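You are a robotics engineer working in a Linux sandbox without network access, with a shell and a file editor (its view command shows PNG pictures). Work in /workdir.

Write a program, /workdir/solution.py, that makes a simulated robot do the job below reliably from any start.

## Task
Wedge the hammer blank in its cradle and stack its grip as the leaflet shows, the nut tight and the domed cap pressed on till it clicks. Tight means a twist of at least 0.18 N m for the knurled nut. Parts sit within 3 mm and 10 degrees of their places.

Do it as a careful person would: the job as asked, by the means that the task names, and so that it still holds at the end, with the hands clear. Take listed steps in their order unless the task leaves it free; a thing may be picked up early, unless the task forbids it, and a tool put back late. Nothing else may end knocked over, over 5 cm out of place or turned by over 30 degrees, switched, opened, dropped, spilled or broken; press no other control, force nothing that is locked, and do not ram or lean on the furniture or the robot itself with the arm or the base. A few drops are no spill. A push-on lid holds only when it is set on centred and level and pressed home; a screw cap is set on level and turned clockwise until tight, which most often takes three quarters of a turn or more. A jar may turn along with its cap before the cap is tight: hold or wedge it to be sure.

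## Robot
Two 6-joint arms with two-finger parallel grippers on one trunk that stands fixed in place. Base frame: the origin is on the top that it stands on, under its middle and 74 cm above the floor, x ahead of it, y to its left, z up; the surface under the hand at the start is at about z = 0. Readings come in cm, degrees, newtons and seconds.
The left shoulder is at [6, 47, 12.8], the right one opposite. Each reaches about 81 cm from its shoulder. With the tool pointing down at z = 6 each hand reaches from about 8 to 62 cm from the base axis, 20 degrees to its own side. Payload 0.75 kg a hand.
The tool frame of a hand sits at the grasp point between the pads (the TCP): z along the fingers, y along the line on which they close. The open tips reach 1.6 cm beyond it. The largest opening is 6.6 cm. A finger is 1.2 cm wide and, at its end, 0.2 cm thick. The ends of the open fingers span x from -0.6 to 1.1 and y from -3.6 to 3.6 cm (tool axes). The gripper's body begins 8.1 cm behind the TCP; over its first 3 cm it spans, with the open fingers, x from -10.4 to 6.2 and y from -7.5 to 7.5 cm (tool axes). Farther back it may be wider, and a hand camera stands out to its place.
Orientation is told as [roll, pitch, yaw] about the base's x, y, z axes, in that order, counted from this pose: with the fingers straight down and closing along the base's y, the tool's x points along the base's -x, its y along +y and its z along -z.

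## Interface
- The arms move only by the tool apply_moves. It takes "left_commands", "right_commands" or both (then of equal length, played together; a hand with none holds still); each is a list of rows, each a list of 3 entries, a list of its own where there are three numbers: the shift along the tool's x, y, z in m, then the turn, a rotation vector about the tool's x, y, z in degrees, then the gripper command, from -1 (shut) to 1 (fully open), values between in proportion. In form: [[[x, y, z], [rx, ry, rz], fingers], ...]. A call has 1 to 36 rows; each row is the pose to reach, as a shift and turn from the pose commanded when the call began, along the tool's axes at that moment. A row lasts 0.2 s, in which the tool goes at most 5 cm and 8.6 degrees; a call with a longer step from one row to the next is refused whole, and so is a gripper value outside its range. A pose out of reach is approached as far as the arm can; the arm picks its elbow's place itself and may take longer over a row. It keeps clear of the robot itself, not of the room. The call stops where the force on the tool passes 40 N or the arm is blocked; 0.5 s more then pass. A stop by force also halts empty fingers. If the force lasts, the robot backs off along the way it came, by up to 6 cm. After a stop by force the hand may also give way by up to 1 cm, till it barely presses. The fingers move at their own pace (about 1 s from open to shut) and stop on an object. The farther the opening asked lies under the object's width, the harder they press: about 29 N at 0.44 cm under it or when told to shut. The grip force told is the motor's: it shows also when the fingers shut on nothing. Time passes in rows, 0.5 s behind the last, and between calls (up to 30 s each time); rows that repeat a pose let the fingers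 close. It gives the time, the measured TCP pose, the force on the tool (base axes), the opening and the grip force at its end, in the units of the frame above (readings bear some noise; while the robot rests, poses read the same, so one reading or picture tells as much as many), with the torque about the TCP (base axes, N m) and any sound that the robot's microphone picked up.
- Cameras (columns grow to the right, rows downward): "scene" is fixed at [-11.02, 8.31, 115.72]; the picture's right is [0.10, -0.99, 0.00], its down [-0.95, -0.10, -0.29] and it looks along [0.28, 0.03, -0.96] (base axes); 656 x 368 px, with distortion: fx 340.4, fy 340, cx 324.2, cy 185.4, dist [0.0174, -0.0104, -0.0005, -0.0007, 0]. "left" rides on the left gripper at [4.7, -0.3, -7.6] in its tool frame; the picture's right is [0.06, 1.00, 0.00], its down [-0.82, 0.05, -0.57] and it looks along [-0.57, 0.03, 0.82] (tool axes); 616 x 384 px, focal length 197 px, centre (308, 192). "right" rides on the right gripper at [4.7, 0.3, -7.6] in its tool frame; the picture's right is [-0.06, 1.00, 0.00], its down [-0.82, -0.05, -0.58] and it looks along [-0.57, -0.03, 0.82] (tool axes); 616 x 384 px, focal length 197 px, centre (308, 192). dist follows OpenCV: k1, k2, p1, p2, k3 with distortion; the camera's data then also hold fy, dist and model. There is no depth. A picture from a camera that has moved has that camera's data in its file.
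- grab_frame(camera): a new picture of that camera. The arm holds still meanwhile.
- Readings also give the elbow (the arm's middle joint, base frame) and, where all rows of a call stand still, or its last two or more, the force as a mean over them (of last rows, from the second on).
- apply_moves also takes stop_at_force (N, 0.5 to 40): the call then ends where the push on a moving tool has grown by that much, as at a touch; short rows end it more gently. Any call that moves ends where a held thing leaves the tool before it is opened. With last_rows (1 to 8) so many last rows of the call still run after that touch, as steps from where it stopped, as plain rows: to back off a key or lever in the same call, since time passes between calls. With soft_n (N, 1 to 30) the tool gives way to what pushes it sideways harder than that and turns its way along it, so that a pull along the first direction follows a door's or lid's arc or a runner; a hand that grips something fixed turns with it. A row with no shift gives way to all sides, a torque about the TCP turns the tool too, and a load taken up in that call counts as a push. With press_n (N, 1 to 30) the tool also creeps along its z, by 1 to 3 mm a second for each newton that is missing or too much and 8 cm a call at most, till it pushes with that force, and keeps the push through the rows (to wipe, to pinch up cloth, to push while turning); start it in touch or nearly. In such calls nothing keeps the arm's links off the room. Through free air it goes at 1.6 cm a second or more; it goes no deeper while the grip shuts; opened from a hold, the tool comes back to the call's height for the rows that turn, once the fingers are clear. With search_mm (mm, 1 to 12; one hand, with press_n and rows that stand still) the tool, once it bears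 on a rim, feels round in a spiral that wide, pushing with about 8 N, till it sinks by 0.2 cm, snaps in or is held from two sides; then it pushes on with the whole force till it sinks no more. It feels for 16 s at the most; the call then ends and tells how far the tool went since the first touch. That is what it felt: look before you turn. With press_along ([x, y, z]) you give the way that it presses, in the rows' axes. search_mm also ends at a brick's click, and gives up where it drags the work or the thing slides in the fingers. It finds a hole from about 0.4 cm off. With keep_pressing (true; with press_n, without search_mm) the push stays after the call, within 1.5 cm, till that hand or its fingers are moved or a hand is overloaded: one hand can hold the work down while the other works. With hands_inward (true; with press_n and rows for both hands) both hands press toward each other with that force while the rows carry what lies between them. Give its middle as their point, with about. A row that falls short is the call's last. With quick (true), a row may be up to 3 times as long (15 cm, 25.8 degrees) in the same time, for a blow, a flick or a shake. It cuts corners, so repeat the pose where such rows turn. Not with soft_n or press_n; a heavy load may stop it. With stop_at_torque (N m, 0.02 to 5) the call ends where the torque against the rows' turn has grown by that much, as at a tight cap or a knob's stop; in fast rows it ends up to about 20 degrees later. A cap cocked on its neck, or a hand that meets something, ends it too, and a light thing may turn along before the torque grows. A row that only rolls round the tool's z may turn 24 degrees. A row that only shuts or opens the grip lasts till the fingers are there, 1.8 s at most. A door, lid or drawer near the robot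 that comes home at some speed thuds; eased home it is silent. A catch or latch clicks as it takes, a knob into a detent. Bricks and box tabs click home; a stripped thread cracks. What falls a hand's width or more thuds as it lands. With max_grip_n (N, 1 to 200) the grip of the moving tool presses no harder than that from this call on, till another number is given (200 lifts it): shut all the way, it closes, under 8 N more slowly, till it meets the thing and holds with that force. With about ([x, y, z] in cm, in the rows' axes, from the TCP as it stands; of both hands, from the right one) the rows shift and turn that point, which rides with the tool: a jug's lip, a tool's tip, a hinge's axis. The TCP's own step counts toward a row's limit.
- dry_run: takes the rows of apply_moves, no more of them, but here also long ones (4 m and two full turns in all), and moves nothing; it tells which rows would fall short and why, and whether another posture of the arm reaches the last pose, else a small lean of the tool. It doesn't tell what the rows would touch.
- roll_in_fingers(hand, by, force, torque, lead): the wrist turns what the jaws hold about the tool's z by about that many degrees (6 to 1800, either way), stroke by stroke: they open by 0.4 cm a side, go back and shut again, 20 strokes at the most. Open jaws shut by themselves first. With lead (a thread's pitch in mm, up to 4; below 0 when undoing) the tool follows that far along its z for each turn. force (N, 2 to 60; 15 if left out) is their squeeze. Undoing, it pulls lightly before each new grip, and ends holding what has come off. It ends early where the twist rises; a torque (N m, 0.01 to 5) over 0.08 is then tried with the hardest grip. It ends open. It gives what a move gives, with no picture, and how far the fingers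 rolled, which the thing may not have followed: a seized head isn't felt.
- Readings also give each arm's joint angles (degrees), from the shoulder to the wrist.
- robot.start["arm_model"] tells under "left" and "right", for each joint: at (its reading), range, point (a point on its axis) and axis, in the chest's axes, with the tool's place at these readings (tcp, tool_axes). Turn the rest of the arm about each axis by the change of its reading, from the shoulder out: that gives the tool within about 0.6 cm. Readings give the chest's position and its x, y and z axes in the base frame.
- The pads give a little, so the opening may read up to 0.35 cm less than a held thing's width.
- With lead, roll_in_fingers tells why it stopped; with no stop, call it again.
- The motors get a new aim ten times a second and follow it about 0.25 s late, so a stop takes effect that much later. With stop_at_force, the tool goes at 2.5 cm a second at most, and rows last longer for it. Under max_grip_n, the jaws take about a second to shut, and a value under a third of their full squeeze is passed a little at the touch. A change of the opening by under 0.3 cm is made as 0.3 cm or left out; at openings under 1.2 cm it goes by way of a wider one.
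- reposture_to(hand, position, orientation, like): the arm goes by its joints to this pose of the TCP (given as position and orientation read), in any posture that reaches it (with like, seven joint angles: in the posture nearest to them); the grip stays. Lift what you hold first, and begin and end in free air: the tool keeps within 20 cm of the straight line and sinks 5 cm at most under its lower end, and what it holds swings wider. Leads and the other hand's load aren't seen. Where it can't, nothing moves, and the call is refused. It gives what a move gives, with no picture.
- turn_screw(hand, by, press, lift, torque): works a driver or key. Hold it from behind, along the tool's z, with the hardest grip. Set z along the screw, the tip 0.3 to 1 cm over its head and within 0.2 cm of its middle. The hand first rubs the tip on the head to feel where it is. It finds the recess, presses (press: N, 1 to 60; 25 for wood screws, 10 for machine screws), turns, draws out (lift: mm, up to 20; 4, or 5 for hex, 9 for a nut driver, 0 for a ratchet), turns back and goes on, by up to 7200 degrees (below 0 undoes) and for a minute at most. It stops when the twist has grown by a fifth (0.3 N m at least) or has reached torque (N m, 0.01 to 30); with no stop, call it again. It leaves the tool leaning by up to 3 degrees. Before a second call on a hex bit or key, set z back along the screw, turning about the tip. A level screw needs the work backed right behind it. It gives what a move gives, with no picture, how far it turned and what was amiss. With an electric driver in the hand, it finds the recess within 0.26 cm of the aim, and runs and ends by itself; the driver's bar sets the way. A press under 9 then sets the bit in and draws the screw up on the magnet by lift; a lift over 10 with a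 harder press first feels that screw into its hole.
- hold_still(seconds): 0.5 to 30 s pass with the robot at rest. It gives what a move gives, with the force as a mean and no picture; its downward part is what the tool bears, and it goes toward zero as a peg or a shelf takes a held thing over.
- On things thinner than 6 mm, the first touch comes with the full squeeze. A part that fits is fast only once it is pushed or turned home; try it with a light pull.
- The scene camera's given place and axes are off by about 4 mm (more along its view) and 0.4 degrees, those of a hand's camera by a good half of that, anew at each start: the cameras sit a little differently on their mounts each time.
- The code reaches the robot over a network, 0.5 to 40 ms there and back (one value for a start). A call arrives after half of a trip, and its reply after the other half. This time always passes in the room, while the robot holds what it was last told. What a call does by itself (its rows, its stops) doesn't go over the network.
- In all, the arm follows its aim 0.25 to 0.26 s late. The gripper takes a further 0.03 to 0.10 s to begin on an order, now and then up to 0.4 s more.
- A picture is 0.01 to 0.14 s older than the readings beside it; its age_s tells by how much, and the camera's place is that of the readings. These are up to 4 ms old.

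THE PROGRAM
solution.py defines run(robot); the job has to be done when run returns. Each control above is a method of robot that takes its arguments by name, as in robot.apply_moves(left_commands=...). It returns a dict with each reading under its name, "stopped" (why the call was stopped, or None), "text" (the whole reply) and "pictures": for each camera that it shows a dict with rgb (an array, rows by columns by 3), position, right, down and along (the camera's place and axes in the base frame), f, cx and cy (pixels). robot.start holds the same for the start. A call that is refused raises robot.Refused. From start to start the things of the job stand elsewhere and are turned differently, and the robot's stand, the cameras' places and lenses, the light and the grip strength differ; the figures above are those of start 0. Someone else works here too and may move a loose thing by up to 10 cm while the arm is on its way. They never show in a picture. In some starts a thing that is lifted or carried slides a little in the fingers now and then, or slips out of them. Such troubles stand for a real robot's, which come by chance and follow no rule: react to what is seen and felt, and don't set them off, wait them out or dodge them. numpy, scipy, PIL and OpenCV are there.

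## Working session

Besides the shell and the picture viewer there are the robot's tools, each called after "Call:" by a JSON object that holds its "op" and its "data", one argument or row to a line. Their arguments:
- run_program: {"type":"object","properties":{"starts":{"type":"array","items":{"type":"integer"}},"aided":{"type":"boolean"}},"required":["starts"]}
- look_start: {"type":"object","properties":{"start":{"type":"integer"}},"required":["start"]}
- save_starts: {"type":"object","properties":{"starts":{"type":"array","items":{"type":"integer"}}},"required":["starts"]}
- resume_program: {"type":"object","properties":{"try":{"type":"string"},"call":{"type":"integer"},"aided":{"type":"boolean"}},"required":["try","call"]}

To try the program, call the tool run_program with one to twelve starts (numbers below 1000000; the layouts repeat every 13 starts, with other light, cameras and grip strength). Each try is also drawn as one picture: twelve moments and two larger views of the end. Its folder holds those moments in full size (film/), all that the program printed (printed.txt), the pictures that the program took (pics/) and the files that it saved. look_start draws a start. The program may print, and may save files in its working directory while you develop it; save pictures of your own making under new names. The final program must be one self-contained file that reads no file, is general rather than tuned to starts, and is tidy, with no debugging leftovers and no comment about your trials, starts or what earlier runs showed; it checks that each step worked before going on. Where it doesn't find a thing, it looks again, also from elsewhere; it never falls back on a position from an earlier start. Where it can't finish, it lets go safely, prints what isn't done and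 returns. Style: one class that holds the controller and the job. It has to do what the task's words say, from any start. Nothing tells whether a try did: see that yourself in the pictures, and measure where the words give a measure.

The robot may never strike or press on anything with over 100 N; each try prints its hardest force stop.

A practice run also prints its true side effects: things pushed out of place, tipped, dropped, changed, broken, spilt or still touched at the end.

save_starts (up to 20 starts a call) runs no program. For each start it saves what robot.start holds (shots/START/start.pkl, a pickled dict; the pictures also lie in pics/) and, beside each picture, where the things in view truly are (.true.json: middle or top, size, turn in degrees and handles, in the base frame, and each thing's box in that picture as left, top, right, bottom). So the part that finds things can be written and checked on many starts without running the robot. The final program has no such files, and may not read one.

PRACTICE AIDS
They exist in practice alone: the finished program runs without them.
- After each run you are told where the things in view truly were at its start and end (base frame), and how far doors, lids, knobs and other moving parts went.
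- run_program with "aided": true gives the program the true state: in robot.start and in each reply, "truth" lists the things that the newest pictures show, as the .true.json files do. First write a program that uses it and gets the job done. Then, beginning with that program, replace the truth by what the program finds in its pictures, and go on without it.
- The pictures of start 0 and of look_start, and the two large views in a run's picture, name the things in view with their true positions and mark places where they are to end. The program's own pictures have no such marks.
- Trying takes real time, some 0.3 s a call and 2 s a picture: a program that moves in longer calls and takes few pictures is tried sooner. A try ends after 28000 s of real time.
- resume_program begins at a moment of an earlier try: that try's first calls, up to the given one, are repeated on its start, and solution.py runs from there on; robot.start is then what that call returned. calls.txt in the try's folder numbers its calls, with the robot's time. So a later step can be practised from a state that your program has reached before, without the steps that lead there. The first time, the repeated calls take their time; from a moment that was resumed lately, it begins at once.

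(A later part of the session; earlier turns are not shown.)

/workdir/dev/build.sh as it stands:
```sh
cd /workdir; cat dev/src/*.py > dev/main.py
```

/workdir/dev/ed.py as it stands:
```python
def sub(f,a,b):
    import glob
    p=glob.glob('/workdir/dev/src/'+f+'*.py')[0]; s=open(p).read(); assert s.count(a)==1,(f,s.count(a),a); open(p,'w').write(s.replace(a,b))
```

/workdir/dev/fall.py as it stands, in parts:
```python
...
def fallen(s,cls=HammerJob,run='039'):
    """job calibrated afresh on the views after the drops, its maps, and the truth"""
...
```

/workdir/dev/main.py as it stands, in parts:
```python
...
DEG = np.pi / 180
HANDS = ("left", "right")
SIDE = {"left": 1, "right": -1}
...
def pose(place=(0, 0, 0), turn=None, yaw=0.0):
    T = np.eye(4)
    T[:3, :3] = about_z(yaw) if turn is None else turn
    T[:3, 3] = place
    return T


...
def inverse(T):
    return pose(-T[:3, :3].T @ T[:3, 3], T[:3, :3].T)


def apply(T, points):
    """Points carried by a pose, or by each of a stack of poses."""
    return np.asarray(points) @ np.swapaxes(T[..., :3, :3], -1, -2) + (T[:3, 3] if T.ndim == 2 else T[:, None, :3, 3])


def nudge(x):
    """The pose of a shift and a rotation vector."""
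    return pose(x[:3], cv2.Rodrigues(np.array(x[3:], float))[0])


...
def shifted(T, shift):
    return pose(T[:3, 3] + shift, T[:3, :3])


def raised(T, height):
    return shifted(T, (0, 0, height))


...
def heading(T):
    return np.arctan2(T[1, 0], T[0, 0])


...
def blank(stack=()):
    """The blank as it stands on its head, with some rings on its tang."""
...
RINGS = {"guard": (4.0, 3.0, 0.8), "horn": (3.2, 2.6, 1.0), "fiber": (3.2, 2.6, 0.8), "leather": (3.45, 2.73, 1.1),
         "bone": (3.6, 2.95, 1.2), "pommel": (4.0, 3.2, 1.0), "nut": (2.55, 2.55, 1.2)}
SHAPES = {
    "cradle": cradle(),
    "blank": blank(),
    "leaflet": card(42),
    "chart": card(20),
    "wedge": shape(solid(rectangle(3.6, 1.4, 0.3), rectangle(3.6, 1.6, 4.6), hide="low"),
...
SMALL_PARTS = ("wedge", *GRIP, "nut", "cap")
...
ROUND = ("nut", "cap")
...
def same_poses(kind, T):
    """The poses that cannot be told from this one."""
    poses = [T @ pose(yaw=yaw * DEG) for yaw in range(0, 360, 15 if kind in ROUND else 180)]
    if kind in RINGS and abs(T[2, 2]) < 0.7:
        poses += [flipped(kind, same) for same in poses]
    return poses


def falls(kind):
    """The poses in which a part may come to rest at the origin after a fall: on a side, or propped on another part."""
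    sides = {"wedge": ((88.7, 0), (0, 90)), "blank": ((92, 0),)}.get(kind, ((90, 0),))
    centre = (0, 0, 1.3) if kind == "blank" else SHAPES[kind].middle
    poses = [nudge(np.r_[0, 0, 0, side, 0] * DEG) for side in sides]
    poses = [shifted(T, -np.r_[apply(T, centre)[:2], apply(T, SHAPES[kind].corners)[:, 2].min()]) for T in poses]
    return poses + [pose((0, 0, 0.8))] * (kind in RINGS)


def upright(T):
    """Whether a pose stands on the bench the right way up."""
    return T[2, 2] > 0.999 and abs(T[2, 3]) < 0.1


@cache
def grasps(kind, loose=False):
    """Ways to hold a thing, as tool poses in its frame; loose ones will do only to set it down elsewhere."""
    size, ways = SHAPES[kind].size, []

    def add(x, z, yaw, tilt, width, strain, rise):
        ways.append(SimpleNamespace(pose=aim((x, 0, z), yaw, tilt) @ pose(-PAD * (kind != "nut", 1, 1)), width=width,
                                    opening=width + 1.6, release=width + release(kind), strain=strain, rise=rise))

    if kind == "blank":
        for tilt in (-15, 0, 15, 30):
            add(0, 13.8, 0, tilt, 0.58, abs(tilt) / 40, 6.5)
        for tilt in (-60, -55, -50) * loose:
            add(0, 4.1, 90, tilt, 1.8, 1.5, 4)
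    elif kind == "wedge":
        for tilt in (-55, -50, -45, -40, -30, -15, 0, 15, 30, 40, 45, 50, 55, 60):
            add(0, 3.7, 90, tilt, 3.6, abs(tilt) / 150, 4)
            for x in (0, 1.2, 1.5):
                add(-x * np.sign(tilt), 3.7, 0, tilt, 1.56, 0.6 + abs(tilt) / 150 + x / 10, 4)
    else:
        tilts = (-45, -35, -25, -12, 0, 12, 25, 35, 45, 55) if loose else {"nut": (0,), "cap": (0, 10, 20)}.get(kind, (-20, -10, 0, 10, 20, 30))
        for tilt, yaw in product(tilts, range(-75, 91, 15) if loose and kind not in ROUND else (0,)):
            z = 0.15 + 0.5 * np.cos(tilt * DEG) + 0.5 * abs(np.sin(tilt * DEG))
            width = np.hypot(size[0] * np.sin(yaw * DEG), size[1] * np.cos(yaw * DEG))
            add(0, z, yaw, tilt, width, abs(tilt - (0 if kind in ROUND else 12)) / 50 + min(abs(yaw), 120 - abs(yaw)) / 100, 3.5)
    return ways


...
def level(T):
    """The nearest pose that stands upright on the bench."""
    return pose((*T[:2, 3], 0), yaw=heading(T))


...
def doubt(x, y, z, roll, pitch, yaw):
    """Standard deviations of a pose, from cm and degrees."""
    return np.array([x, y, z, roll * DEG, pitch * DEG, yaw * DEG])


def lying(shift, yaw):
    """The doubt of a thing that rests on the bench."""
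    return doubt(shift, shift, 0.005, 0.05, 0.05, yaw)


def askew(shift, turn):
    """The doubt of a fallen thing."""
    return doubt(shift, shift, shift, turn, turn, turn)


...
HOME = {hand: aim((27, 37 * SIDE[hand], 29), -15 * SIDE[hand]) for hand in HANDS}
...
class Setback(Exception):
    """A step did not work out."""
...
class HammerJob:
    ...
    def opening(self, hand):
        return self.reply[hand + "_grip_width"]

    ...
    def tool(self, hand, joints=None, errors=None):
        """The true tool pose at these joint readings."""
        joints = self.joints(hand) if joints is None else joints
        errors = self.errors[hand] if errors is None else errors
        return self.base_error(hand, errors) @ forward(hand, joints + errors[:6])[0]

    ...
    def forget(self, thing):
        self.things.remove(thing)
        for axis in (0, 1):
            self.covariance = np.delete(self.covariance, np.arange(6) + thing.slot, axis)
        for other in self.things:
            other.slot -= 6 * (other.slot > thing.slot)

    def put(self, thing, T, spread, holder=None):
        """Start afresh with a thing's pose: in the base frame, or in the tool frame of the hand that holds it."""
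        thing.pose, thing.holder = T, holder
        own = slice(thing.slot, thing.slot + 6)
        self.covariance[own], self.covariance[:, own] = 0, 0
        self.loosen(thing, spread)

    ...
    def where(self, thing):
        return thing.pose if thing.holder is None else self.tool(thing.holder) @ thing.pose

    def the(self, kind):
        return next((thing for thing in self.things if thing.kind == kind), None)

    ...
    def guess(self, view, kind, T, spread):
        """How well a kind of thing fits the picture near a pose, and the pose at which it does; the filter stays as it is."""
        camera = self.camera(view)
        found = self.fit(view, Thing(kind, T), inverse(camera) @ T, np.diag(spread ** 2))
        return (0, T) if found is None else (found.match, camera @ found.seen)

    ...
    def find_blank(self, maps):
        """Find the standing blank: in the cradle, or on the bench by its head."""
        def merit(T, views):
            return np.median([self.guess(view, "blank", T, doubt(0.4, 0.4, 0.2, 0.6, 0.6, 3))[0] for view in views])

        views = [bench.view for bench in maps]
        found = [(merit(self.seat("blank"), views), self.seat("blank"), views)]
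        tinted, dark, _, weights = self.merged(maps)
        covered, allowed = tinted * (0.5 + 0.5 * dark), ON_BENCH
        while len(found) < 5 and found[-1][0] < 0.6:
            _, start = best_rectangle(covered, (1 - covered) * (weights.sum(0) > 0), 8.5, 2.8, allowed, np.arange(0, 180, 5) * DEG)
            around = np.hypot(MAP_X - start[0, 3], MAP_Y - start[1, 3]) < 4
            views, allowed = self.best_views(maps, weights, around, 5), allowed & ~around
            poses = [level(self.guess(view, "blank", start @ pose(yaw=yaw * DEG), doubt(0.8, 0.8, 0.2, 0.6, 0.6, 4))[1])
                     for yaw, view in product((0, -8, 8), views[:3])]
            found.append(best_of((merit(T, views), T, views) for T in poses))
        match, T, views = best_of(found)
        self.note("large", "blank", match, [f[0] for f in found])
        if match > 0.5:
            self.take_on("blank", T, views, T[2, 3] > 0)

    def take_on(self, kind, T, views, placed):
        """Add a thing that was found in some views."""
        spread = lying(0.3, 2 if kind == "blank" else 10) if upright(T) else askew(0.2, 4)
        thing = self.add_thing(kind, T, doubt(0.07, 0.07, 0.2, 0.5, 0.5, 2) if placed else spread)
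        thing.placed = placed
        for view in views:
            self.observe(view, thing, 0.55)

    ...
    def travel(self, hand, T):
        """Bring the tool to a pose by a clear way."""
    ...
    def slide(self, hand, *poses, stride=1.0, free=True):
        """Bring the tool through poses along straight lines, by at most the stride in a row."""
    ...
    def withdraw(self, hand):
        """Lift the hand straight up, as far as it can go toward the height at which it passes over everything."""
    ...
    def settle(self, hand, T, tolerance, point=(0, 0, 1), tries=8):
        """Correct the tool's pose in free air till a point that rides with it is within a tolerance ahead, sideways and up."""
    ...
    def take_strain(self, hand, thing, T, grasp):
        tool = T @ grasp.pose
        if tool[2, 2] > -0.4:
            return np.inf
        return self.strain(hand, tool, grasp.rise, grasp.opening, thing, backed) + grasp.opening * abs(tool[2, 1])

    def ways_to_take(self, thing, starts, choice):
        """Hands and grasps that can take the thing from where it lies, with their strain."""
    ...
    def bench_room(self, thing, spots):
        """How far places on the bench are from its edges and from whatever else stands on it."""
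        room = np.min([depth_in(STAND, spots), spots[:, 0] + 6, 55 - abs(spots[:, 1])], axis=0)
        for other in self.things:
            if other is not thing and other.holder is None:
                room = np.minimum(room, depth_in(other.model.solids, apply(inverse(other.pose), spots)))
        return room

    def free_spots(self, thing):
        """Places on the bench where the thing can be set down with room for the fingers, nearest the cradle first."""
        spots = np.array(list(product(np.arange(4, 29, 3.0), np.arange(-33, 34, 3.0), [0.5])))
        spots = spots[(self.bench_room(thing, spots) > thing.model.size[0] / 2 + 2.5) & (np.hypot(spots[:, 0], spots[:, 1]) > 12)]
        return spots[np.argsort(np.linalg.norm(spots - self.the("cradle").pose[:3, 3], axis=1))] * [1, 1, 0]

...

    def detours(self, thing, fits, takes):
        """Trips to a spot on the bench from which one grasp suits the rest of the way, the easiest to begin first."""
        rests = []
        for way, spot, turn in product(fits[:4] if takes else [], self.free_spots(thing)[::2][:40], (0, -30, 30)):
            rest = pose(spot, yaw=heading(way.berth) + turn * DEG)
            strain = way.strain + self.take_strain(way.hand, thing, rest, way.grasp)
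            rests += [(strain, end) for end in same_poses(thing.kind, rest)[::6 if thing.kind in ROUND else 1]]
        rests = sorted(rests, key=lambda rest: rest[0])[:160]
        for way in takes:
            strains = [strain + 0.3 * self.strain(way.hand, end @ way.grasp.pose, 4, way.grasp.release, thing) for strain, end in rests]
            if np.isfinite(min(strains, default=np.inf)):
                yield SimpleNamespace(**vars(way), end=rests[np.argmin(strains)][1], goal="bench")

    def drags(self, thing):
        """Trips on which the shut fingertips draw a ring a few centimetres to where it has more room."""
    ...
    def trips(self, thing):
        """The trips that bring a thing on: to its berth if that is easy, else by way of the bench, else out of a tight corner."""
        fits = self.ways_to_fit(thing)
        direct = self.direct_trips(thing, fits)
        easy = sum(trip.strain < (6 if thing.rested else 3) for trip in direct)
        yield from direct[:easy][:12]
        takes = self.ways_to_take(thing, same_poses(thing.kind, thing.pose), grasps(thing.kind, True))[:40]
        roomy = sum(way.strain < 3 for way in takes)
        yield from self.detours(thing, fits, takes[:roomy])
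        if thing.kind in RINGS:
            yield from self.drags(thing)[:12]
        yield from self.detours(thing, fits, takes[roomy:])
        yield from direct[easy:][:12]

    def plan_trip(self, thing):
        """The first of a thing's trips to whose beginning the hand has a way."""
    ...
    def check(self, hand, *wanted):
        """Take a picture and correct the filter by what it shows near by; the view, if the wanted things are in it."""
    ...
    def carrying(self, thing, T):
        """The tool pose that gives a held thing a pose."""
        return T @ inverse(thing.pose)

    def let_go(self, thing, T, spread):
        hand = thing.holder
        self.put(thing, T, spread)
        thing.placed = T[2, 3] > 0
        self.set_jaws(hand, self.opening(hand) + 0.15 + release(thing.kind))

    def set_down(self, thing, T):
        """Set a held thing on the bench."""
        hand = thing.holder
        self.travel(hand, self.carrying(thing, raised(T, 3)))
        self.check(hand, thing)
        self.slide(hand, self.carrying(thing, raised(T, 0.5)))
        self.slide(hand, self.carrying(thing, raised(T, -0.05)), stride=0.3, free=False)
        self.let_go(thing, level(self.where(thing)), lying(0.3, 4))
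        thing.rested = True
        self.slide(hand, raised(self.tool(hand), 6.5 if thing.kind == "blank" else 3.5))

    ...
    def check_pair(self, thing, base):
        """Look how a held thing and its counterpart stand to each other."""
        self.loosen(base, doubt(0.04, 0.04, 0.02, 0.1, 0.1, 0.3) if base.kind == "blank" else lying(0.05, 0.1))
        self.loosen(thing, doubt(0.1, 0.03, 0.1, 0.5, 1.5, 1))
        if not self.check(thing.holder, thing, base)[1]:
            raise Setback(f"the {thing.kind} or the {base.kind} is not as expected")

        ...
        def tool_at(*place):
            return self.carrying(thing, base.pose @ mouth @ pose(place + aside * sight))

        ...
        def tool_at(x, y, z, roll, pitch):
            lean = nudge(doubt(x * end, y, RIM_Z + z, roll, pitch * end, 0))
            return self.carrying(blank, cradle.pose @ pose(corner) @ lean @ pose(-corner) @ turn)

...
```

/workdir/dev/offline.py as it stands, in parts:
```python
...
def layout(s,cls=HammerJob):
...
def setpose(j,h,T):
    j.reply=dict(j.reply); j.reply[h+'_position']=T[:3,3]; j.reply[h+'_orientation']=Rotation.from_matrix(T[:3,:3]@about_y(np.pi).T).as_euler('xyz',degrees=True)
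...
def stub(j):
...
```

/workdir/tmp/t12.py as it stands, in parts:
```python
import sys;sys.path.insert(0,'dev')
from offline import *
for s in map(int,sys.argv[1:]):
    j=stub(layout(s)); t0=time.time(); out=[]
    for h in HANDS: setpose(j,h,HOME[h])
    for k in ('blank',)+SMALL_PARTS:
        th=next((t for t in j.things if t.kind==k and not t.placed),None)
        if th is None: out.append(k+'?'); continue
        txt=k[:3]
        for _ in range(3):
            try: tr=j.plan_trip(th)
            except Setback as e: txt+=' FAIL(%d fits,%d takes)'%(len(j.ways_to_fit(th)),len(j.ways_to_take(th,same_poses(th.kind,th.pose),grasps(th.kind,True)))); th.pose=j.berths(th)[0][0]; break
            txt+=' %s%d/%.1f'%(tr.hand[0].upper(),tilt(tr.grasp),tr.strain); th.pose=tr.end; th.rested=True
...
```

```bash
cd /workdir && for n in A B C; do grep -h "blank in $n" runs/043_*/notes.txt | cut -d' ' -f5- | cut -c1-100; done
```

```text
A [-0.04 -0.04  1.61  1.46  3.52  0.07] [-0.33  0.08]
A [ 0.53 -0.29  2.85  1.41  1.59  0.02] [-0.74  0.29]
A [ 0.21 -0.21  2.72  0.87  2.16 -0.19] [-0.7   0.49]
A [ 0.13 -0.18  2.75  1.26  2.58 -0.12] [-2.66  0.4 ]
A [ 0.21 -0.02  1.43  1.31  3.12 -0.16] [0.03 0.08]
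A [-0.08  0.    1.34  1.99  3.87  0.33] [-1.37 -0.69]
A [-0.06  0.01  1.68  1.62  3.12  0.06] [-2.86 -0.55]
A [-0.04  0.    1.34  1.54  3.31 -0.27] [-4.5  -0.55]
A [-0.01 -0.04  1.51  1.12  3.22 -0.14] [-0.52  0.14]
A [ 0.38 -0.14  2.67  1.17  1.64  0.12] [-0.86  0.47]
A [ 0.24 -0.01  1.64  1.49  2.4  -0.04] [-0.8  -0.08]
A [ 0.05  0.05  1.5   1.47  3.37 -0.06] [-2.41  0.16]
A [-0.08 -0.02  1.08  1.02  2.84 -0.25] [1.03 0.21]
A [ 0.51 -0.16  3.09  1.53  1.79 -0.64] [-2.19  0.63]
A [ 0.52 -0.25  2.81  1.53  1.13 -0.13] [-3.96  0.43]
A [-0.08 -0.01  1.26  1.38  2.97 -0.13] [-2.74  0.27]
B [-0.04 -0.01  1.55  0.79  3.25 -0.15] [-0.57 -0.  ]
B [ 0.13 -0.18  2.78  0.81  2.53  0.09] [-1.52  0.54]
B [-0.04 -0.04  1.03  0.75  3.88  0.07] [-1.14  0.06]
B [0.06 0.07 2.51 1.13 3.35 0.21] [-4.61  0.17]
B [ 0.12  0.01  1.22  0.8   3.27 -0.14] [-0.39  0.11]
B [ 0.23 -0.04  1.23  1.03  3.33 -0.42] [-0.86 -0.6 ]
B [-0.02  0.01  1.24  0.6   3.45 -0.25] [-3.17 -0.52]
B [-0.12  0.01  1.49  0.76  3.69  0.1 ] [-5.04 -0.34]
B [-0.03  0.01  1.28  0.71  3.57  0.33] [-0.99  0.07]
B [ 0.26  0.01  1.41  0.7   2.86 -0.11] [-0.98  0.19]
B [-0.02  0.03  1.49  0.7   3.12 -0.04] [-1.22  0.01]
B [ 0.02  0.06  1.66  0.83  3.06 -0.09] [-2.99  0.09]
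B [0.14 0.07 1.12 0.57 2.64 0.21] [1.5  0.24]
B [ 0.61 -0.33  2.87  0.91  1.36 -0.44] [-2.82  0.44]
B [ 0.43 -0.04  2.62  0.68 -0.46 -0.28] [-1.81  0.63]
B [ 0.63 -0.12  2.79  0.81  1.14 -0.27] [-4.53  0.36]
C [-0.05  0.05  1.01 -0.06  3.9   0.04] [-0.54  0.19]
C [ 0.16 -0.04  0.99  0.05  3.28  0.11] [-1.36  0.12]
C [ 0.23 -0.02  1.33  0.05  3.17 -0.06] [-1.35  0.06]
C [ 0.27 -0.07  1.24  0.06  3.47 -0.07] [-4.76  0.08]
C [ 0.02 -0.01  1.47  0.1   3.1  -0.23] [-1.07  0.09]
C [ 0.24 -0.01  1.41  0.14  3.32 -0.08] [-1.88 -0.54]
C [ 0.25  0.01  1.11 -0.04  3.45 -0.04] [-3.64 -0.51]
C [-0.04 -0.04  1.23  0.27  3.37 -0.15] [-5.07 -0.57]
C [ 0.04 -0.06  2.6   0.11  2.07 -0.1 ] [-1.07  0.18]
C [ 0.25  0.02  1.3  -0.04  2.71  0.17] [-1.18  0.11]
C [-0.03  0.05  1.46  0.16  3.42 -0.04] [-1.78  0.13]
C [0.15 0.07 1.15 0.19 3.2  0.01] [-3.32  0.18]
C [ 0.71 -0.03  1.51  0.48  2.64 -0.44] [0.99 0.26]
C [0.14 0.08 0.98 0.14 3.53 0.03] [-3.12  0.36]
C [ 0.14  0.13  2.94  0.48  2.48 -0.36] [-3.81  0.45]
C [-0.11  0.08  1.01  0.12  3.67 -0.02] [-5.31  0.33]
```

```bash
cd /workdir && cat > tmp/e52.py <<'EOF'
import sys; sys.path.insert(0,'/workdir/dev')
from ed import sub
sub('h_', '''        self.travel(hand, tool_at(-0.25, 0.25, 1.3, 8, 3.5))
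        for _ in range(5):
            self.check_pair(blank, cradle)
            self.settle(hand, tool_at(-0.25, 0.25, 0.3, 8, 3.5), 0.15, apply(blank.pose @ inverse(turn), corner), tries=4)
            self.slide(hand, tool_at(-0.25, 0.25, -0.28, 8, 3.5), tool_at(0.2, -0.2, -0.3, 8, 3.5),
                       tool_at(0.22, -0.25, -0.55, 4, 3), tool_at(0.25, -0.22, -1.2, 1, 2), stride=0.25, free=False)
''', '''        self.travel(hand, tool_at(-0.4, 0.05, 1.3, 3, 7))
        for _ in range(5):
            self.check_pair(blank, cradle)
            self.settle(hand, tool_at(-0.4, 0.05, 0.3, 3, 7), 0.15, apply(blank.pose @ inverse(turn), corner), tries=4)
            self.slide(hand, tool_at(-0.4, 0.05, -0.75, 3, 7), tool_at(0.2, -0.1, -0.85, 2, 7),
                       tool_at(0.3, -0.1, -1.1, 1, 5), tool_at(0.25, -0.05, -1.5, 0, 2.5), stride=0.25, free=False)
''')
sub('h_', "tool_at(0, 0, 0.3, 1, 1), tool_at(-0.25, 0.25, 1.3, 8, 3.5), stride=0.5)", "tool_at(0, 0, 0.3, 1, 1), tool_at(-0.4, 0.05, 1.3, 3, 7), stride=0.5)")
sub('h_', '"""One corner of the head dips into the pocket and slides against its walls; then the blank is set upright."""', '"""One end of the head dips into the pocket and slides against its wall; then the blank is set upright."""')
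EOF
python tmp/e52.py && sh dev/build.sh; cat dev/e24.py dev/fall.py dev/mkm.sh; ls runs/039_start*/cp_dropped*; ls dev; (python tmp/t12.py 0 1 2 3 4 5 6 > tmp/o1.txt 2>&1 &  python tmp/t12.py 7 8 9 10 11 12 > tmp/o2.txt 2>&1; wait); cat tmp/o1.txt tmp/o2.txt | cut -d'|' -f1-3
```

```text
ORDER={65:['wedge','leather','bone'],66:['wedge','leather','cap'],67:['wedge'],68:['horn'],69:['wedge','leather'],71:['wedge','leather','leather'],73:['wedge','leather','nut','horn'],75:['wedge','leather','pommel','nut','cap']}
class Enough(Exception): pass
class Dev(DevBase):
    def find_parts(s,maps):
        super().find_parts(maps); s.note('POSES',[(t.kind,t.pose[:3,3].round(1).tolist(),t.pose[:3,2].round(2).tolist()) for t in s.things if t.kind in s.todo and not upright(t.pose)])
        return any(t.kind==s.todo[0] and not upright(t.pose) for t in s.things) or s.todo[0] not in s.missing()
    def plan_trip(s,thing):
        if thing.kind!='wedge' and thing.rested: raise Enough
        t=super().plan_trip(thing); z=(t.start@t.grasp.pose)[:3,2]; s.note('grasp',t.grasp.width if t.goal!='room' else 'hook',z,t.start[:3,3],t.start[:3,2])
        if thing.kind!='wedge' and t.goal=='berth' and upright(t.start): raise Enough
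        return t
    def main(s):
        for kind in ORDER[s.number]:
            s.todo.remove(kind); s.todo.insert(0,kind); s.setbacks=1; s.tried=[]; s.note('=====',kind)
            while s.setbacks<5:
                try:
                    for h in HANDS: s.empty_hand(h)
                    s.survey(); s.step(); break
                except Setback as e: s.note('SETBACK',e); s.setbacks+=1
                except Enough: s.note('ENOUGH'); break
        s.retire(); s.robot.grab_frame(camera='scene')
import sys;sys.path.insert(0,'/workdir/dev')
from viz import *
import pickle,glob,time
def fallen(s,cls=HammerJob,run='039'):
    """job calibrated afresh on the views after the drops, its maps, and the truth"""
    run=f'{run}_start{s}'; L=load(run); a=int(glob.glob(f'/workdir/runs/{run}/cp_dropped_*')[0].split('_')[-1][:-4])
    d=pickle.load(open(glob.glob(f'/workdir/runs/{run}/cp_dropped_*')[0],'rb'))
    j=cls.__new__(cls); D=d.pop('things'); j.__dict__.update(d); j.things=[]
    for t in D:
        th=Thing(t['kind'],t['pose']); th.__dict__.update(t,model=th.model); j.things.append(th)
    V=[]; T={}
    for i,(n,kw,o,ex) in enumerate(L):
        if 'left_position' in o: j.reply=o
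        if i>a and n=='grab_frame':
            for t in o.get('truth') or []: T[(t['name'],tuple(np.round(t['centre'])))]=t
            if kw['camera']=='scene': continue
            class R:
                @staticmethod
                def grab_frame(camera): return unpack(o)
            j.robot=R; V.append(j.look(kw['camera'])); j.observe(V[-1],j.the('cradle'),.4)
    for t in [t for t in j.things if t.kind in j.todo]: j.forget(t)
    return j,V,[dict(t,kind=NAME[t['name']]) for t in T.values() if NAME.get(t['name']) in KINDS]
def odd(t): return t['kind']=='wedge' or abs(t['centre'][2]-SHAPES[t['kind']].size[2]/2)>.12
# usage: sh dev/mkm.sh experiment.py cp1.pkl cp2.pkl ...   (checkpoint chosen by the robot's time)
cd /workdir; sh dev/build.sh; e=$1; shift
( cat dev/main.py; python -c "
import sys,zlib,base64,re,os
D={}
for p in sys.argv[1:]:
    n=int(p.split('_')[-1][:-4]); t=[float(l.split()[1]) for l in open(os.path.dirname(p)+'/notes.txt',errors='ignore') if 0] or float(next(l for l in open(os.path.dirname(p)+'/notes.txt') if l.startswith(str(n)+' ') and 'CHECKPOINT' in l).split()[1][:-1])
    import pickle; d=pickle.load(open(p,'rb')); D[int(re.search(r'start(\d+)',p)[1])]=(t,d['command']['left'][:3,3].tolist()+d['command']['right'][:3,3].tolist(),base64.b64encode(zlib.compress(open(p,'rb').read())).decode())
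print('\nCHECKPOINT=None\nMANY=%r'%D)" "$@"; cat dev/devbase.py $e dev/harness.py ) > solution.py
python -c "import solution" && echo built
runs/039_start65/cp_dropped_261.pkl
runs/039_start66/cp_dropped_264.pkl
runs/039_start67/cp_dropped_252.pkl
runs/039_start68/cp_dropped_244.pkl
runs/039_start69/cp_dropped_245.pkl
runs/039_start71/cp_dropped_256.pkl
runs/039_start73/cp_dropped_247.pkl
runs/039_start75/cp_dropped_258.pkl
ba.py
base.py
build.sh
devbase.py
e1.py
e10.py
e11.py
e12.py
e13.py
e14.py
e15.py
e16.py
e17.py
e18.py
e19.py
e2.py
e20.py
e21.py
e22.py
e23.py
e24.py
e25.py
e3.py
e4.py
e5.py
e6.py
e7.py
e8.py
e9.py
ed.py
fall.py
full.py
geo.py
harness.py
jt.py
kin.py
logs.py
main.py
mk.sh
mkm.sh
mont.py
offline.py
one.py
pics.py
src
state.py
surv.py
viz.py
zoom.py
0 9s bla L0/0.1 | wed L55/2.1 w1.6 [ -54.    5.  142. -117.   33.  144.] | gua R20/1.0 
1 17s bla L0/0.1 | wed R-45/1.5 w3.6 [58. 45. 65. 37. 96. 53.] | gua R-20/2.4 
2 14s bla L0/0.1 | wed R-40/1.0 w3.6 [60. 50. 54. 34. 97. 58.] | gua R-25/1.2 R10/0.6 
3 22s bla L0/0.2 | wed R-30/2.6 w3.6 [60. 38. 72. 26. 87. 55.] | gua R20/0.9 
4 8s bla L0/0.1 | wed L50/1.5 w3.6 [-55.  51.  57. -40. 103. 126.] | gua R-20/2.3 
5 11s bla L0/0.1 | wed R-40/0.7 w3.6 [58. 42. 69. 33. 93. 52.] | gua R20/1.5 
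6 12s bla L0/0.1 | wed R-40/2.6 w1.6 [ 63.   9. 125.  64.  19.  96.] | gua R-35/1.3 R10/0.6 
7 9s bla L0/0.2 | wed R55/2.0 w1.6 [  59.   11.  132.  118.   29. -140.] | gua R-20/1.9 
8 16s bla L0/0.2 | wed R-40/0.9 w3.6 [64. 46. 61. 35. 92. 60.] | gua R-25/1.4 L10/0.6 
9 13s bla L0/0.1 | wed R60/2.1 w1.6 [  68.   25.  113.  128.   25. -142.] | gua R-20/2.8 
10 15s bla L0/0.3 | wed R0/0.1 R60/1.9 w1.6 [  59.   13.  134.  129.   35. -151.] | gua R-25/1.4 R10/0.6 
11 14s bla L0/0.2 | wed L55/2.1 w1.6 [ -59.   10.  134. -120.   29.  142.] | gua R10/0.9 
12 11s bla L0/0.1 | wed R-45/1.2 w3.6 [56. 48. 60. 36. 99. 53.] | gua R20/1.1 
```

```bash
cd /workdir && grep -c FAIL tmp/o1.txt tmp/o2.txt; cat > tmp/e53.py <<'EOF'
import sys; sys.path.insert(0,'/workdir/dev')
from ed import sub
sub('a_', '''def grasps(kind, loose=False):
    """Ways to hold a thing, as tool poses in its frame; loose ones will do only to set it down elsewhere."""
    size, ways = SHAPES[kind].size, []
''', '''def grasps(kind, use="fit"):
    """Ways to hold a thing, as tool poses in its frame: to fit it, to stand it on the bench, or to shift it as it has fallen."""
    size, ways, loose = SHAPES[kind].size, [], use == "stand"
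''')
sub('a_', '''    if kind == "blank":
        for tilt in (-15, 0, 15, 30):''', '''    if use == "shift":
        holds = {"blank": [(0, 3.6, 90, 1.85)], "wedge": [(0, 2.6, 90, 3.6), (0.9, 2.6, 0, 1.5)], "cap": [(0, 0.55, 0, 1.6)]}
        for (x, z, yaw, width), side, lean in product(holds.get(kind, []), (-1, 1), (-30, -15, 0, 15, 30)):
            add(-x * side, z, yaw, side * 90 + lean, width, abs(lean) / 50, 4)
    elif kind == "blank":
        for tilt in (-15, 0, 15, 30):''')
sub('a_', '"blank": ((92, 0),)}', '"blank": ((93, 0),)}')
sub('f_', '''    def detours(self, thing, fits, takes):
        """Trips to a spot on the bench from which one grasp suits the rest of the way, the easiest to begin first."""
        rests = []
        for way, spot, turn in product(fits[:4] if takes else [], self.free_spots(thing)[::2][:40], (0, -30, 30)):
            rest = pose(spot, yaw=heading(way.berth) + turn * DEG)
            strain = way.strain + self.take_strain(way.hand, thing, rest, way.grasp)
            rests += [(strain, end) for end in same_poses(thing.kind, rest)[::6 if thing.kind in ROUND else 1]]
        rests = sorted(rests, key=lambda rest: rest[0])[:160]
        for way in takes:
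            strains = [strain + 0.3 * self.strain(way.hand, end @ way.grasp.pose, 4, way.grasp.release, thing) for strain, end in rests]
            if np.isfinite(min(strains, default=np.inf)):
                yield SimpleNamespace(**vars(way), end=rests[np.argmin(strains)][1], goal="bench")
''', '''    def rests(self, thing, fits):
        """Upright poses on the bench from which one grasp suits the rest of the way, each after its strain."""
        rests = []
        for way, spot, turn in product(fits[:4], self.free_spots(thing)[::2][:40], (0, -30, 30)):
            rest = pose(spot, yaw=heading(way.berth) + turn * DEG)
            strain = way.strain + self.take_strain(way.hand, thing, rest, way.grasp)
            rests += [(strain, end) for end in same_poses(thing.kind, rest)[::6 if thing.kind in ROUND else 1]]
        return sorted(rests, key=lambda rest: rest[0])[:160]

    def detours(self, thing, takes, rests):
        """Trips to the best of some poses on the bench, the easiest to begin first."""
        for way in takes:
            strains = [strain + 0.3 * self.strain(way.hand, end @ way.grasp.pose, 4, way.grasp.release, thing) for strain, end in rests]
            if np.isfinite(min(strains, default=np.inf)):
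                yield SimpleNamespace(**vars(way), end=rests[np.argmin(strains)][1], goal="bench")

    def shifts(self, thing, rests):
        """Trips that leave a fallen thing on its side, but at a spot where it can be stood up."""
        kind, corners = thing.kind, apply(thing.pose, thing.model.corners)
        takes = self.ways_to_take(thing, same_poses(kind, thing.pose), grasps(kind, "shift"))[:12]
        lifts = [(hand, grasp) for hand, grasp in product(HANDS if takes else [], grasps(kind, "stand"))
                 if any(np.isfinite(self.strain(hand, end @ grasp.pose, 4, grasp.release, thing)) for _, end in rests[:40])]
        origin, moves = pose(-np.r_[apply(thing.pose, thing.model.middle)[:2], corners[:, 2].min()]), []
        for spot, yaw in product(self.free_spots(thing)[::3][:12], range(0, 360, 30)):
            move = pose(spot, yaw=yaw * DEG) @ origin
            ends = [end for end in same_poses(kind, move @ thing.pose) if abs(end[2, :2]).min() < 0.13]
            strains = [self.take_strain(hand, thing, end, grasp) for (hand, grasp), end in product(lifts, ends)]
            moves.append((min(strains, default=np.inf), move))
        moves = sorted(moves, key=lambda move: move[0])[:40]
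        for way in takes:
            yield from self.detours(thing, [way], [(strain, move @ way.start) for strain, move in moves])
''')
sub('f_', '''        takes = self.ways_to_take(thing, same_poses(thing.kind, thing.pose), grasps(thing.kind, True))[:40]
        roomy = sum(way.strain < 3 for way in takes)
        yield from self.detours(thing, fits, takes[:roomy])
        if thing.kind in RINGS:
            yield from self.drags(thing)[:12]
        yield from self.detours(thing, fits, takes[roomy:])
''', '''        takes = self.ways_to_take(thing, same_poses(thing.kind, thing.pose), grasps(thing.kind, "stand"))[:40]
        roomy, rests = sum(way.strain < 3 for way in takes), self.rests(thing, fits)
        yield from self.detours(thing, takes[:roomy], rests)
        if thing.kind in RINGS:
            yield from self.drags(thing)[:12]
        elif not upright(thing.pose) and not thing.rested:
            yield from self.shifts(thing, rests)
        yield from self.detours(thing, takes[roomy:], rests)
''')
sub('g_', '''    def let_go(self, thing, T, spread):
        hand = thing.holder
        self.put(thing, T, spread)
        thing.placed = T[2, 3] > 0
''', '''    def let_go(self, thing, T, spread, placed=True):
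        hand, thing.placed = thing.holder, placed
        self.put(thing, T, spread)
''')
sub('g_', '''        self.let_go(thing, level(self.where(thing)), lying(0.3, 4))
''', '''        now = self.where(thing)
        self.let_go(thing, *((level(now), lying(0.3, 4)) if upright(T) else (now, askew(0.3, 6))), placed=False)
''')
sub('d_', '''        """Find the standing blank: in the cradle, or on the bench by its head."""
        def merit(T, views):
            return np.median([self.guess(view, "blank", T, doubt(0.4, 0.4, 0.2, 0.6, 0.6, 3))[0] for view in views])

        views = [bench.view for bench in maps]
        found = [(merit(self.seat("blank"), views), self.seat("blank"), views)]
''', '''        """Find the blank: in the cradle, or by its head on the bench, where after a setback it may lie on its side."""
        def fitted(view, T, wide):
            flat = doubt(wide, wide, 0.2, 0.6, 0.6, 2 + 2.5 * wide) if T[2, 2] > 0.9 else doubt(wide, 0.2, wide, 1.5, 2 + 2.5 * wide, 0.6)
            return self.guess(view, "blank", T, flat)

        def merit(T, views):
            return np.median([fitted(view, T, 0.4)[0] for view in views])

        views, seat = [bench.view for bench in maps], self.seat("blank")
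        found = [(merit(seat, views), seat, views)]
        rests = [np.eye(4)] + [pose(yaw=yaw) @ fall for yaw in (0, np.pi) for fall in falls("blank") if self.setbacks]
''')
sub('d_', '''            poses = [level(self.guess(view, "blank", start @ pose(yaw=yaw * DEG), doubt(0.8, 0.8, 0.2, 0.6, 0.6, 4))[1])
                     for yaw, view in product((0, -8, 8), views[:3])]
''', '''            poses = [level(fitted(view, start @ pose(yaw=yaw * DEG) @ rest, 0.8)[1] @ inverse(rest)) @ rest
                     for rest, yaw, view in product(rests, (0, -8, 8), views[:3])]
''')
sub('d_', 'self.take_on("blank", T, views, T[2, 3] > 0)', 'self.take_on("blank", T, views, T is seat)')
EOF
python tmp/e53.py && sh dev/build.sh && sed -i 's/grasps(th.kind,True)/grasps(th.kind,"stand")/' tmp/t12.py && grep -n "grasps(" dev/main.py | cut -c1-140
cat > tmp/t98.py <<'EOF'
import sys;sys.path.insert(0,'dev')
from offline import *
kind=sys.argv[1]; rng=np.random.default_rng(int(sys.argv[2])); 
for n in range(int(sys.argv[3])):
    s=int(rng.integers(13)); j=stub(layout(s)); t0=time.time()
    for h in HANDS: setpose(j,h,HOME[h])
    th=j.the(kind); order=('blank',)+SMALL_PARTS
    for k in order[:order.index(kind)]:
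        t=next((t for t in j.things if t.kind==k and not t.placed),None)
        if t is None: continue
        t.pose=j.seat(k); t.placed=True
        if k in RINGS: j.stack+=(k,); j.the('blank').model=blank(j.stack); j.forget(t)
    if th is None: continue
    while True:
        F=falls(kind); f=F[0 if rng.random()<.8 else -1]; T=pose((rng.uniform(3,36),rng.uniform(-32,32),0),yaw=rng.uniform(0,7))@f
        if j.bench_room(th,apply(T,th.model.cloud)).min()>.1: break
    th.pose=T; txt=''
    for _ in range(4):
        try: tr=j.plan_trip(th)
        except Setback as e: txt+=' FAIL'; break
        txt+=' %s%d/%.1f%s'%(tr.hand[0].upper(),tilt(tr.grasp),tr.strain,'' if tr.goal=='berth' else '^' if upright(tr.end) else '_'); th.pose=tr.end; th.rested=True
        if tr.goal=='berth': break
    print(kind,s,T[:3,3].round(),T[:3,2].round(1),'%.0fs'%(time.time()-t0),txt,flush=True)
EOF
(timeout 560 python tmp/t98.py cap 1 14 > tmp/o1.txt 2>&1 &  timeout 560 python tmp/t98.py wedge 2 14 > tmp/o2.txt 2>&1; wait); cat tmp/o1.txt tmp/o2.txt
```

```text
tmp/o1.txt:0
tmp/o2.txt:0
390:def grasps(kind, use="fit"):
1397:            for grasp in grasps(thing.kind):
1450:        takes = self.ways_to_take(thing, same_poses(kind, thing.pose), grasps(kind, "shift"))[:12]
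1451:        lifts = [(hand, grasp) for hand, grasp in product(HANDS if takes else [], grasps(kind, "stand"))
1482:        takes = self.ways_to_take(thing, same_poses(thing.kind, thing.pose), grasps(thing.kind, "stand"))[:40]
cap 6 [ 7. 28.  1.] [0.8 0.6 0. ] 13s  L-120/0.7_ L-35/1.0^ R0/0.8
cap 6 [27.  2.  1.] [0.7 0.7 0. ] 14s  L90/3.7_ L-35/1.0^ R0/0.8
cap 5 [ 18. -24.   1.] [0.3 0.9 0. ] 15s  R90/0.0_ R-35/1.0^ R0/0.8
cap 10 [11. 16.  1.] [0.9 0.4 0. ] 6s  L-45/1.1^ R0/0.8
cap 6 [ 9. 29.  1.] [-0.5  0.9  0. ] 14s  L-105/0.4_ L-45/1.1^ R0/0.8
cap 6 [24. 17.  1.] [-0.9  0.4  0. ] 5s  L55/1.2^ R0/0.8
cap 10 [ 29. -19.   1.] [ 0.5 -0.8  0. ] 12s  R-105/5.9_ R-35/1.0^ R0/0.8
cap 11 [32. 23.  1.] [-0.2  1.   0. ] 6s  L-45/1.2^ L0/0.8
cap 8 [25. 15.  1.] [-0.4 -0.9  0. ] 15s  L-90/0.0_ L-35/1.0^ L0/0.8
cap 3 [11. 10.  1.] [-0.6 -0.8  0. ] 14s  L-90/0.0_ L-35/1.0^ R0/0.8
cap 12 [19. 24.  1.] [0.2 1.  0. ] 6s  L55/2.2^ R0/0.8
cap 12 [ 4. 12.  1.] [ 0.1 -1.   0. ] 14s  L105/0.3_ L-35/1.0^ R0/0.8
cap 12 [ 25. -16.   1.] [-0.8 -0.6  0. ] 8s  R-45/1.5^ R0/0.8
cap 10 [ 16. -12.   1.] [-1.  -0.1  0. ] 6s  R-45/1.3^ R0/0.8
wedge 10 [ 14. -22.   1.] [0.7 0.8 0. ] 3s  R60/0.7^ R60/1.9
wedge 3 [17. 11.  2.] [0.7 0.7 0. ] 1s  L60/2.2
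wedge 6 [21. 11.  2.] [-0.7  0.7  0. ] 1s  L60/2.2
wedge 1 [ 10. -23.   1.] [ 0.3 -1.   0. ] 13s  R-105/5.2_ R-50/1.1
wedge 6 [25. 16.  2.] [-1.   0.3  0. ] 1s  L60/2.1
wedge 9 [ 11. -21.   1.] [-0.9  0.5  0. ] 3s  R60/1.9^ L50/1.0
wedge 2 [12. 14.  2.] [-0.7 -0.7  0. ] 29s  L-90/0.1_ L60/2.1
wedge 1 [14. 29.  1.] [-0.7 -0.7  0. ] 1s  L50/1.2
wedge 1 [ 2. 23.  1.] [ 0.7 -0.7  0. ] 1s  L-45/1.6
wedge 0 [ 17. -11.   1.] [-0.5  0.9  0. ] 1s  L55/1.4
wedge 8 [29. 18.  2.] [0.9 0.4 0. ] 27s  L-105/0.3_ L-55/2.4
wedge 0 [ 24. -29.   2.] [-0.2  1.   0. ] 1s  R60/2.3
wedge 0 [28. -4.  1.] [ 0.5 -0.9  0. ] 12s  R-90/0.4_ R-55/3.3
wedge 8 [ 28. -21.   1.] [-0.6  0.8  0. ] 1s  R-45/2.5
```

```bash
cd /workdir && cat > tmp/e54.py <<'EOF'
import sys; sys.path.insert(0,'/workdir/dev')
from ed import sub
sub('a_', '''def falls(kind):
    """The poses in which a part may come to rest at the origin after a fall: on a side, or propped on another part."""
    sides = {"wedge": ((88.7, 0), (0, 90)), "blank": ((93, 0),)}.get(kind, ((90, 0),))
    centre = (0, 0, 1.3) if kind == "blank" else SHAPES[kind].middle
    poses = [nudge(np.r_[0, 0, 0, side, 0] * DEG) for side in sides]
    poses = [shifted(T, -np.r_[apply(T, centre)[:2], apply(T, SHAPES[kind].corners)[:, 2].min()]) for T in poses]
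    return poses + [pose((0, 0, 0.8))] * (kind in RINGS)
''', '''def to_origin(kind, T):
    """The shift that brings a part in some pose to rest on the bench over the origin; for the blank, its head."""
    centre = (0, 0, 1.3) if kind == "blank" else SHAPES[kind].middle
    return pose(-np.r_[apply(T, centre)[:2], apply(T, SHAPES[kind].corners)[:, 2].min()])


def falls(kind):
    """The poses in which a part may come to rest at the origin after a fall: on a side, or propped on another part."""
    sides = {"wedge": ((88.7, 0), (0, 90)), "blank": ((93, 0),)}.get(kind, ((90, 0),))
    poses = [nudge(np.r_[0, 0, 0, side, 0] * DEG) for side in sides]
    return [to_origin(kind, T) @ T for T in poses] + [pose((0, 0, 0.8))] * (kind in RINGS)
''')
sub('f_', '''        kind, corners = thing.kind, apply(thing.pose, thing.model.corners)
''', '''        kind, moves = thing.kind, []
''')
sub('f_', '''        origin, moves = pose(-np.r_[apply(thing.pose, thing.model.middle)[:2], corners[:, 2].min()]), []
''', '')
sub('f_', '''            move = pose(spot, yaw=yaw * DEG) @ origin
''', '''            move = pose(spot, yaw=yaw * DEG) @ to_origin(kind, thing.pose)
            if self.bench_room(thing, apply(move @ thing.pose, thing.model.cloud)).min() < 1:
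                continue
''')
sub('c_', '''        self.holder, self.placed, self.rested = None, False, False
''', '''        self.holder, self.placed, self.rested, self.lay = None, False, False, T
''')
sub('g_', '''        inside = inverse(self.tool(hand)) @ thing.pose
''', '''        inside, thing.lay = inverse(self.tool(hand)) @ thing.pose, thing.pose
''')
sub('g_', '''            self.withdraw(hand)
            self.check(hand, thing)
            spots = self.free_spots(thing)
            spots = spots[np.argsort(np.linalg.norm(spots - (20, 20 * SIDE[hand], 0), axis=1))][:20]
            rests = [pose(spot, yaw=yaw * DEG) for spot, yaw in product(spots, range(0, 360, 30))]
            strains = [self.strain(hand, self.carrying(thing, raised(T, 0.2)), 3.5, self.opening(hand) + 0.7) for T in rests]
            if not np.isfinite(min(strains, default=np.inf)):
                raise Setback(f"there is no place to set the {thing.kind} down")
            self.set_down(thing, rests[np.argmin(strains)])
''', '''            self.withdraw(hand)
            self.check(hand, thing)
            self.set_down(thing, self.place_aside(thing))
''')
sub('g_', '''    def empty_hand(self, hand):
''', '''    def place_aside(self, thing):
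        """A pose in which a held thing can be set on the bench: upright, or else as it lay."""
        hand, spots = thing.holder, self.free_spots(thing)
        spots = spots[np.argsort(np.linalg.norm(spots - (20, 20 * SIDE[hand], 0), axis=1))][:20]
        for rest in (np.eye(4), to_origin(thing.kind, thing.lay) @ thing.lay):
            ends = [pose(spot, yaw=yaw * DEG) @ rest for spot, yaw in product(spots, range(0, 360, 30))]
            ends = [T for T in ends if self.bench_room(thing, apply(T, thing.model.cloud)).min() > 1]
            strains = [self.strain(hand, self.carrying(thing, raised(T, 0.2)), 3.5, self.opening(hand) + 0.7) for T in ends]
            if np.isfinite(min(strains, default=np.inf)):
                return ends[np.argmin(strains)]
        raise Setback(f"there is no place to set the {thing.kind} down")

    def empty_hand(self, hand):
''')
EOF
python tmp/e54.py && sh dev/build.sh
(timeout 560 python tmp/t98.py blank 1 12 > tmp/o1.txt 2>&1 &  timeout 560 python tmp/t98.py blank 2 12 > tmp/o2.txt 2>&1; wait); cat tmp/o1.txt tmp/o2.txt
```

```text
blank 6 [ 7. 28.  1.] [ 0.8  0.6 -0.1] 2s  L-120/0.8_ L-55/1.5^ L0/0.1
blank 6 [ 11. -15.   1.] [-0.9 -0.5 -0.1] 1s  R-55/1.6^ R0/0.1
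blank 0 [24. 21.  1.] [ 0.4 -0.9 -0.1] 1s  R-50/2.1^ L15/0.5
blank 3 [19. 24.  1.] [ 0.2  1.  -0.1] 3s  L-90/0.2_ L-55/1.5^ L0/0.1
blank 7 [13. 17.  1.] [-1.  -0.2 -0.1] 1s  L-55/1.6^ L0/0.1
blank 7 [36. 19.  1.] [-0.7 -0.7 -0.1] 1s  L-55/1.5^ L0/0.1
blank 9 [34. 11.  1.] [-0.4  0.9 -0.1] 1s  L-50/1.9^ L0/0.1
blank 9 [ 32. -24.   1.] [-0.9 -0.4 -0.1] 2s  R-55/2.7^ R15/0.5
blank 9 [ 36. -13.   1.] [-0.9 -0.5 -0.1] 1s  R-50/1.9^ R15/0.5
blank 2 [10. 27.  1.] [ 0.1 -1.  -0.1] 0s  R-50/1.7^ L0/0.1
blank 10 [24. 24.  1.] [-0.9 -0.4 -0.1] 1s  FAIL
blank 3 [ 22. -16.   1.] [ 1.   0.3 -0.1] 1s  FAIL
blank 10 [  8. -20.   1.] [ 0.1  1.  -0.1] 1s  FAIL
blank 3 [ 23. -12.   1.] [ 0.1 -1.  -0.1] 3s  L120/0.7_ L-55/1.5^ L0/0.1
blank 6 [23. 31.  1.] [ 0.3 -1.  -0.1] 1s  L-55/2.7^ L0/0.1
blank 12 [20. 14.  1.] [ 1.  -0.2 -0.1] 2s  L-55/1.5^ L0/0.1
blank 6 [ 6. 31.  1.] [ 0.3 -0.9 -0.1] 1s  L75/0.3_ L-55/1.5^ L0/0.1
blank 7 [26. 25.  1.] [ 0.7 -0.7 -0.1] 2s  L90/0.0_ L-55/1.5^ L0/0.1
blank 3 [30. 31.  1.] [ 0.1 -1.  -0.1] 2s  L-55/1.6^ L0/0.1
blank 2 [ 12. -27.   1.] [-0.9 -0.5 -0.1] 2s  R-120/0.6_ L-55/2.5^ L0/0.1
blank 8 [29. -9.  1.] [-1.   0.1 -0.1] 4s  R90/0.0_ L-55/1.6^ L0/0.1
blank 0 [12. 29.  1.] [ 0.7 -0.7 -0.1] 3s  L90/0.2_ R-55/1.6^ L15/0.5
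blank 1 [29. 12.  1.] [-0.3 -0.9 -0.1] 2s  L-55/1.9^ L0/0.1
blank 5 [20. 12.  1.] [ 0.8 -0.6 -0.1] 1s  R-55/1.8^ L0/0.1
```

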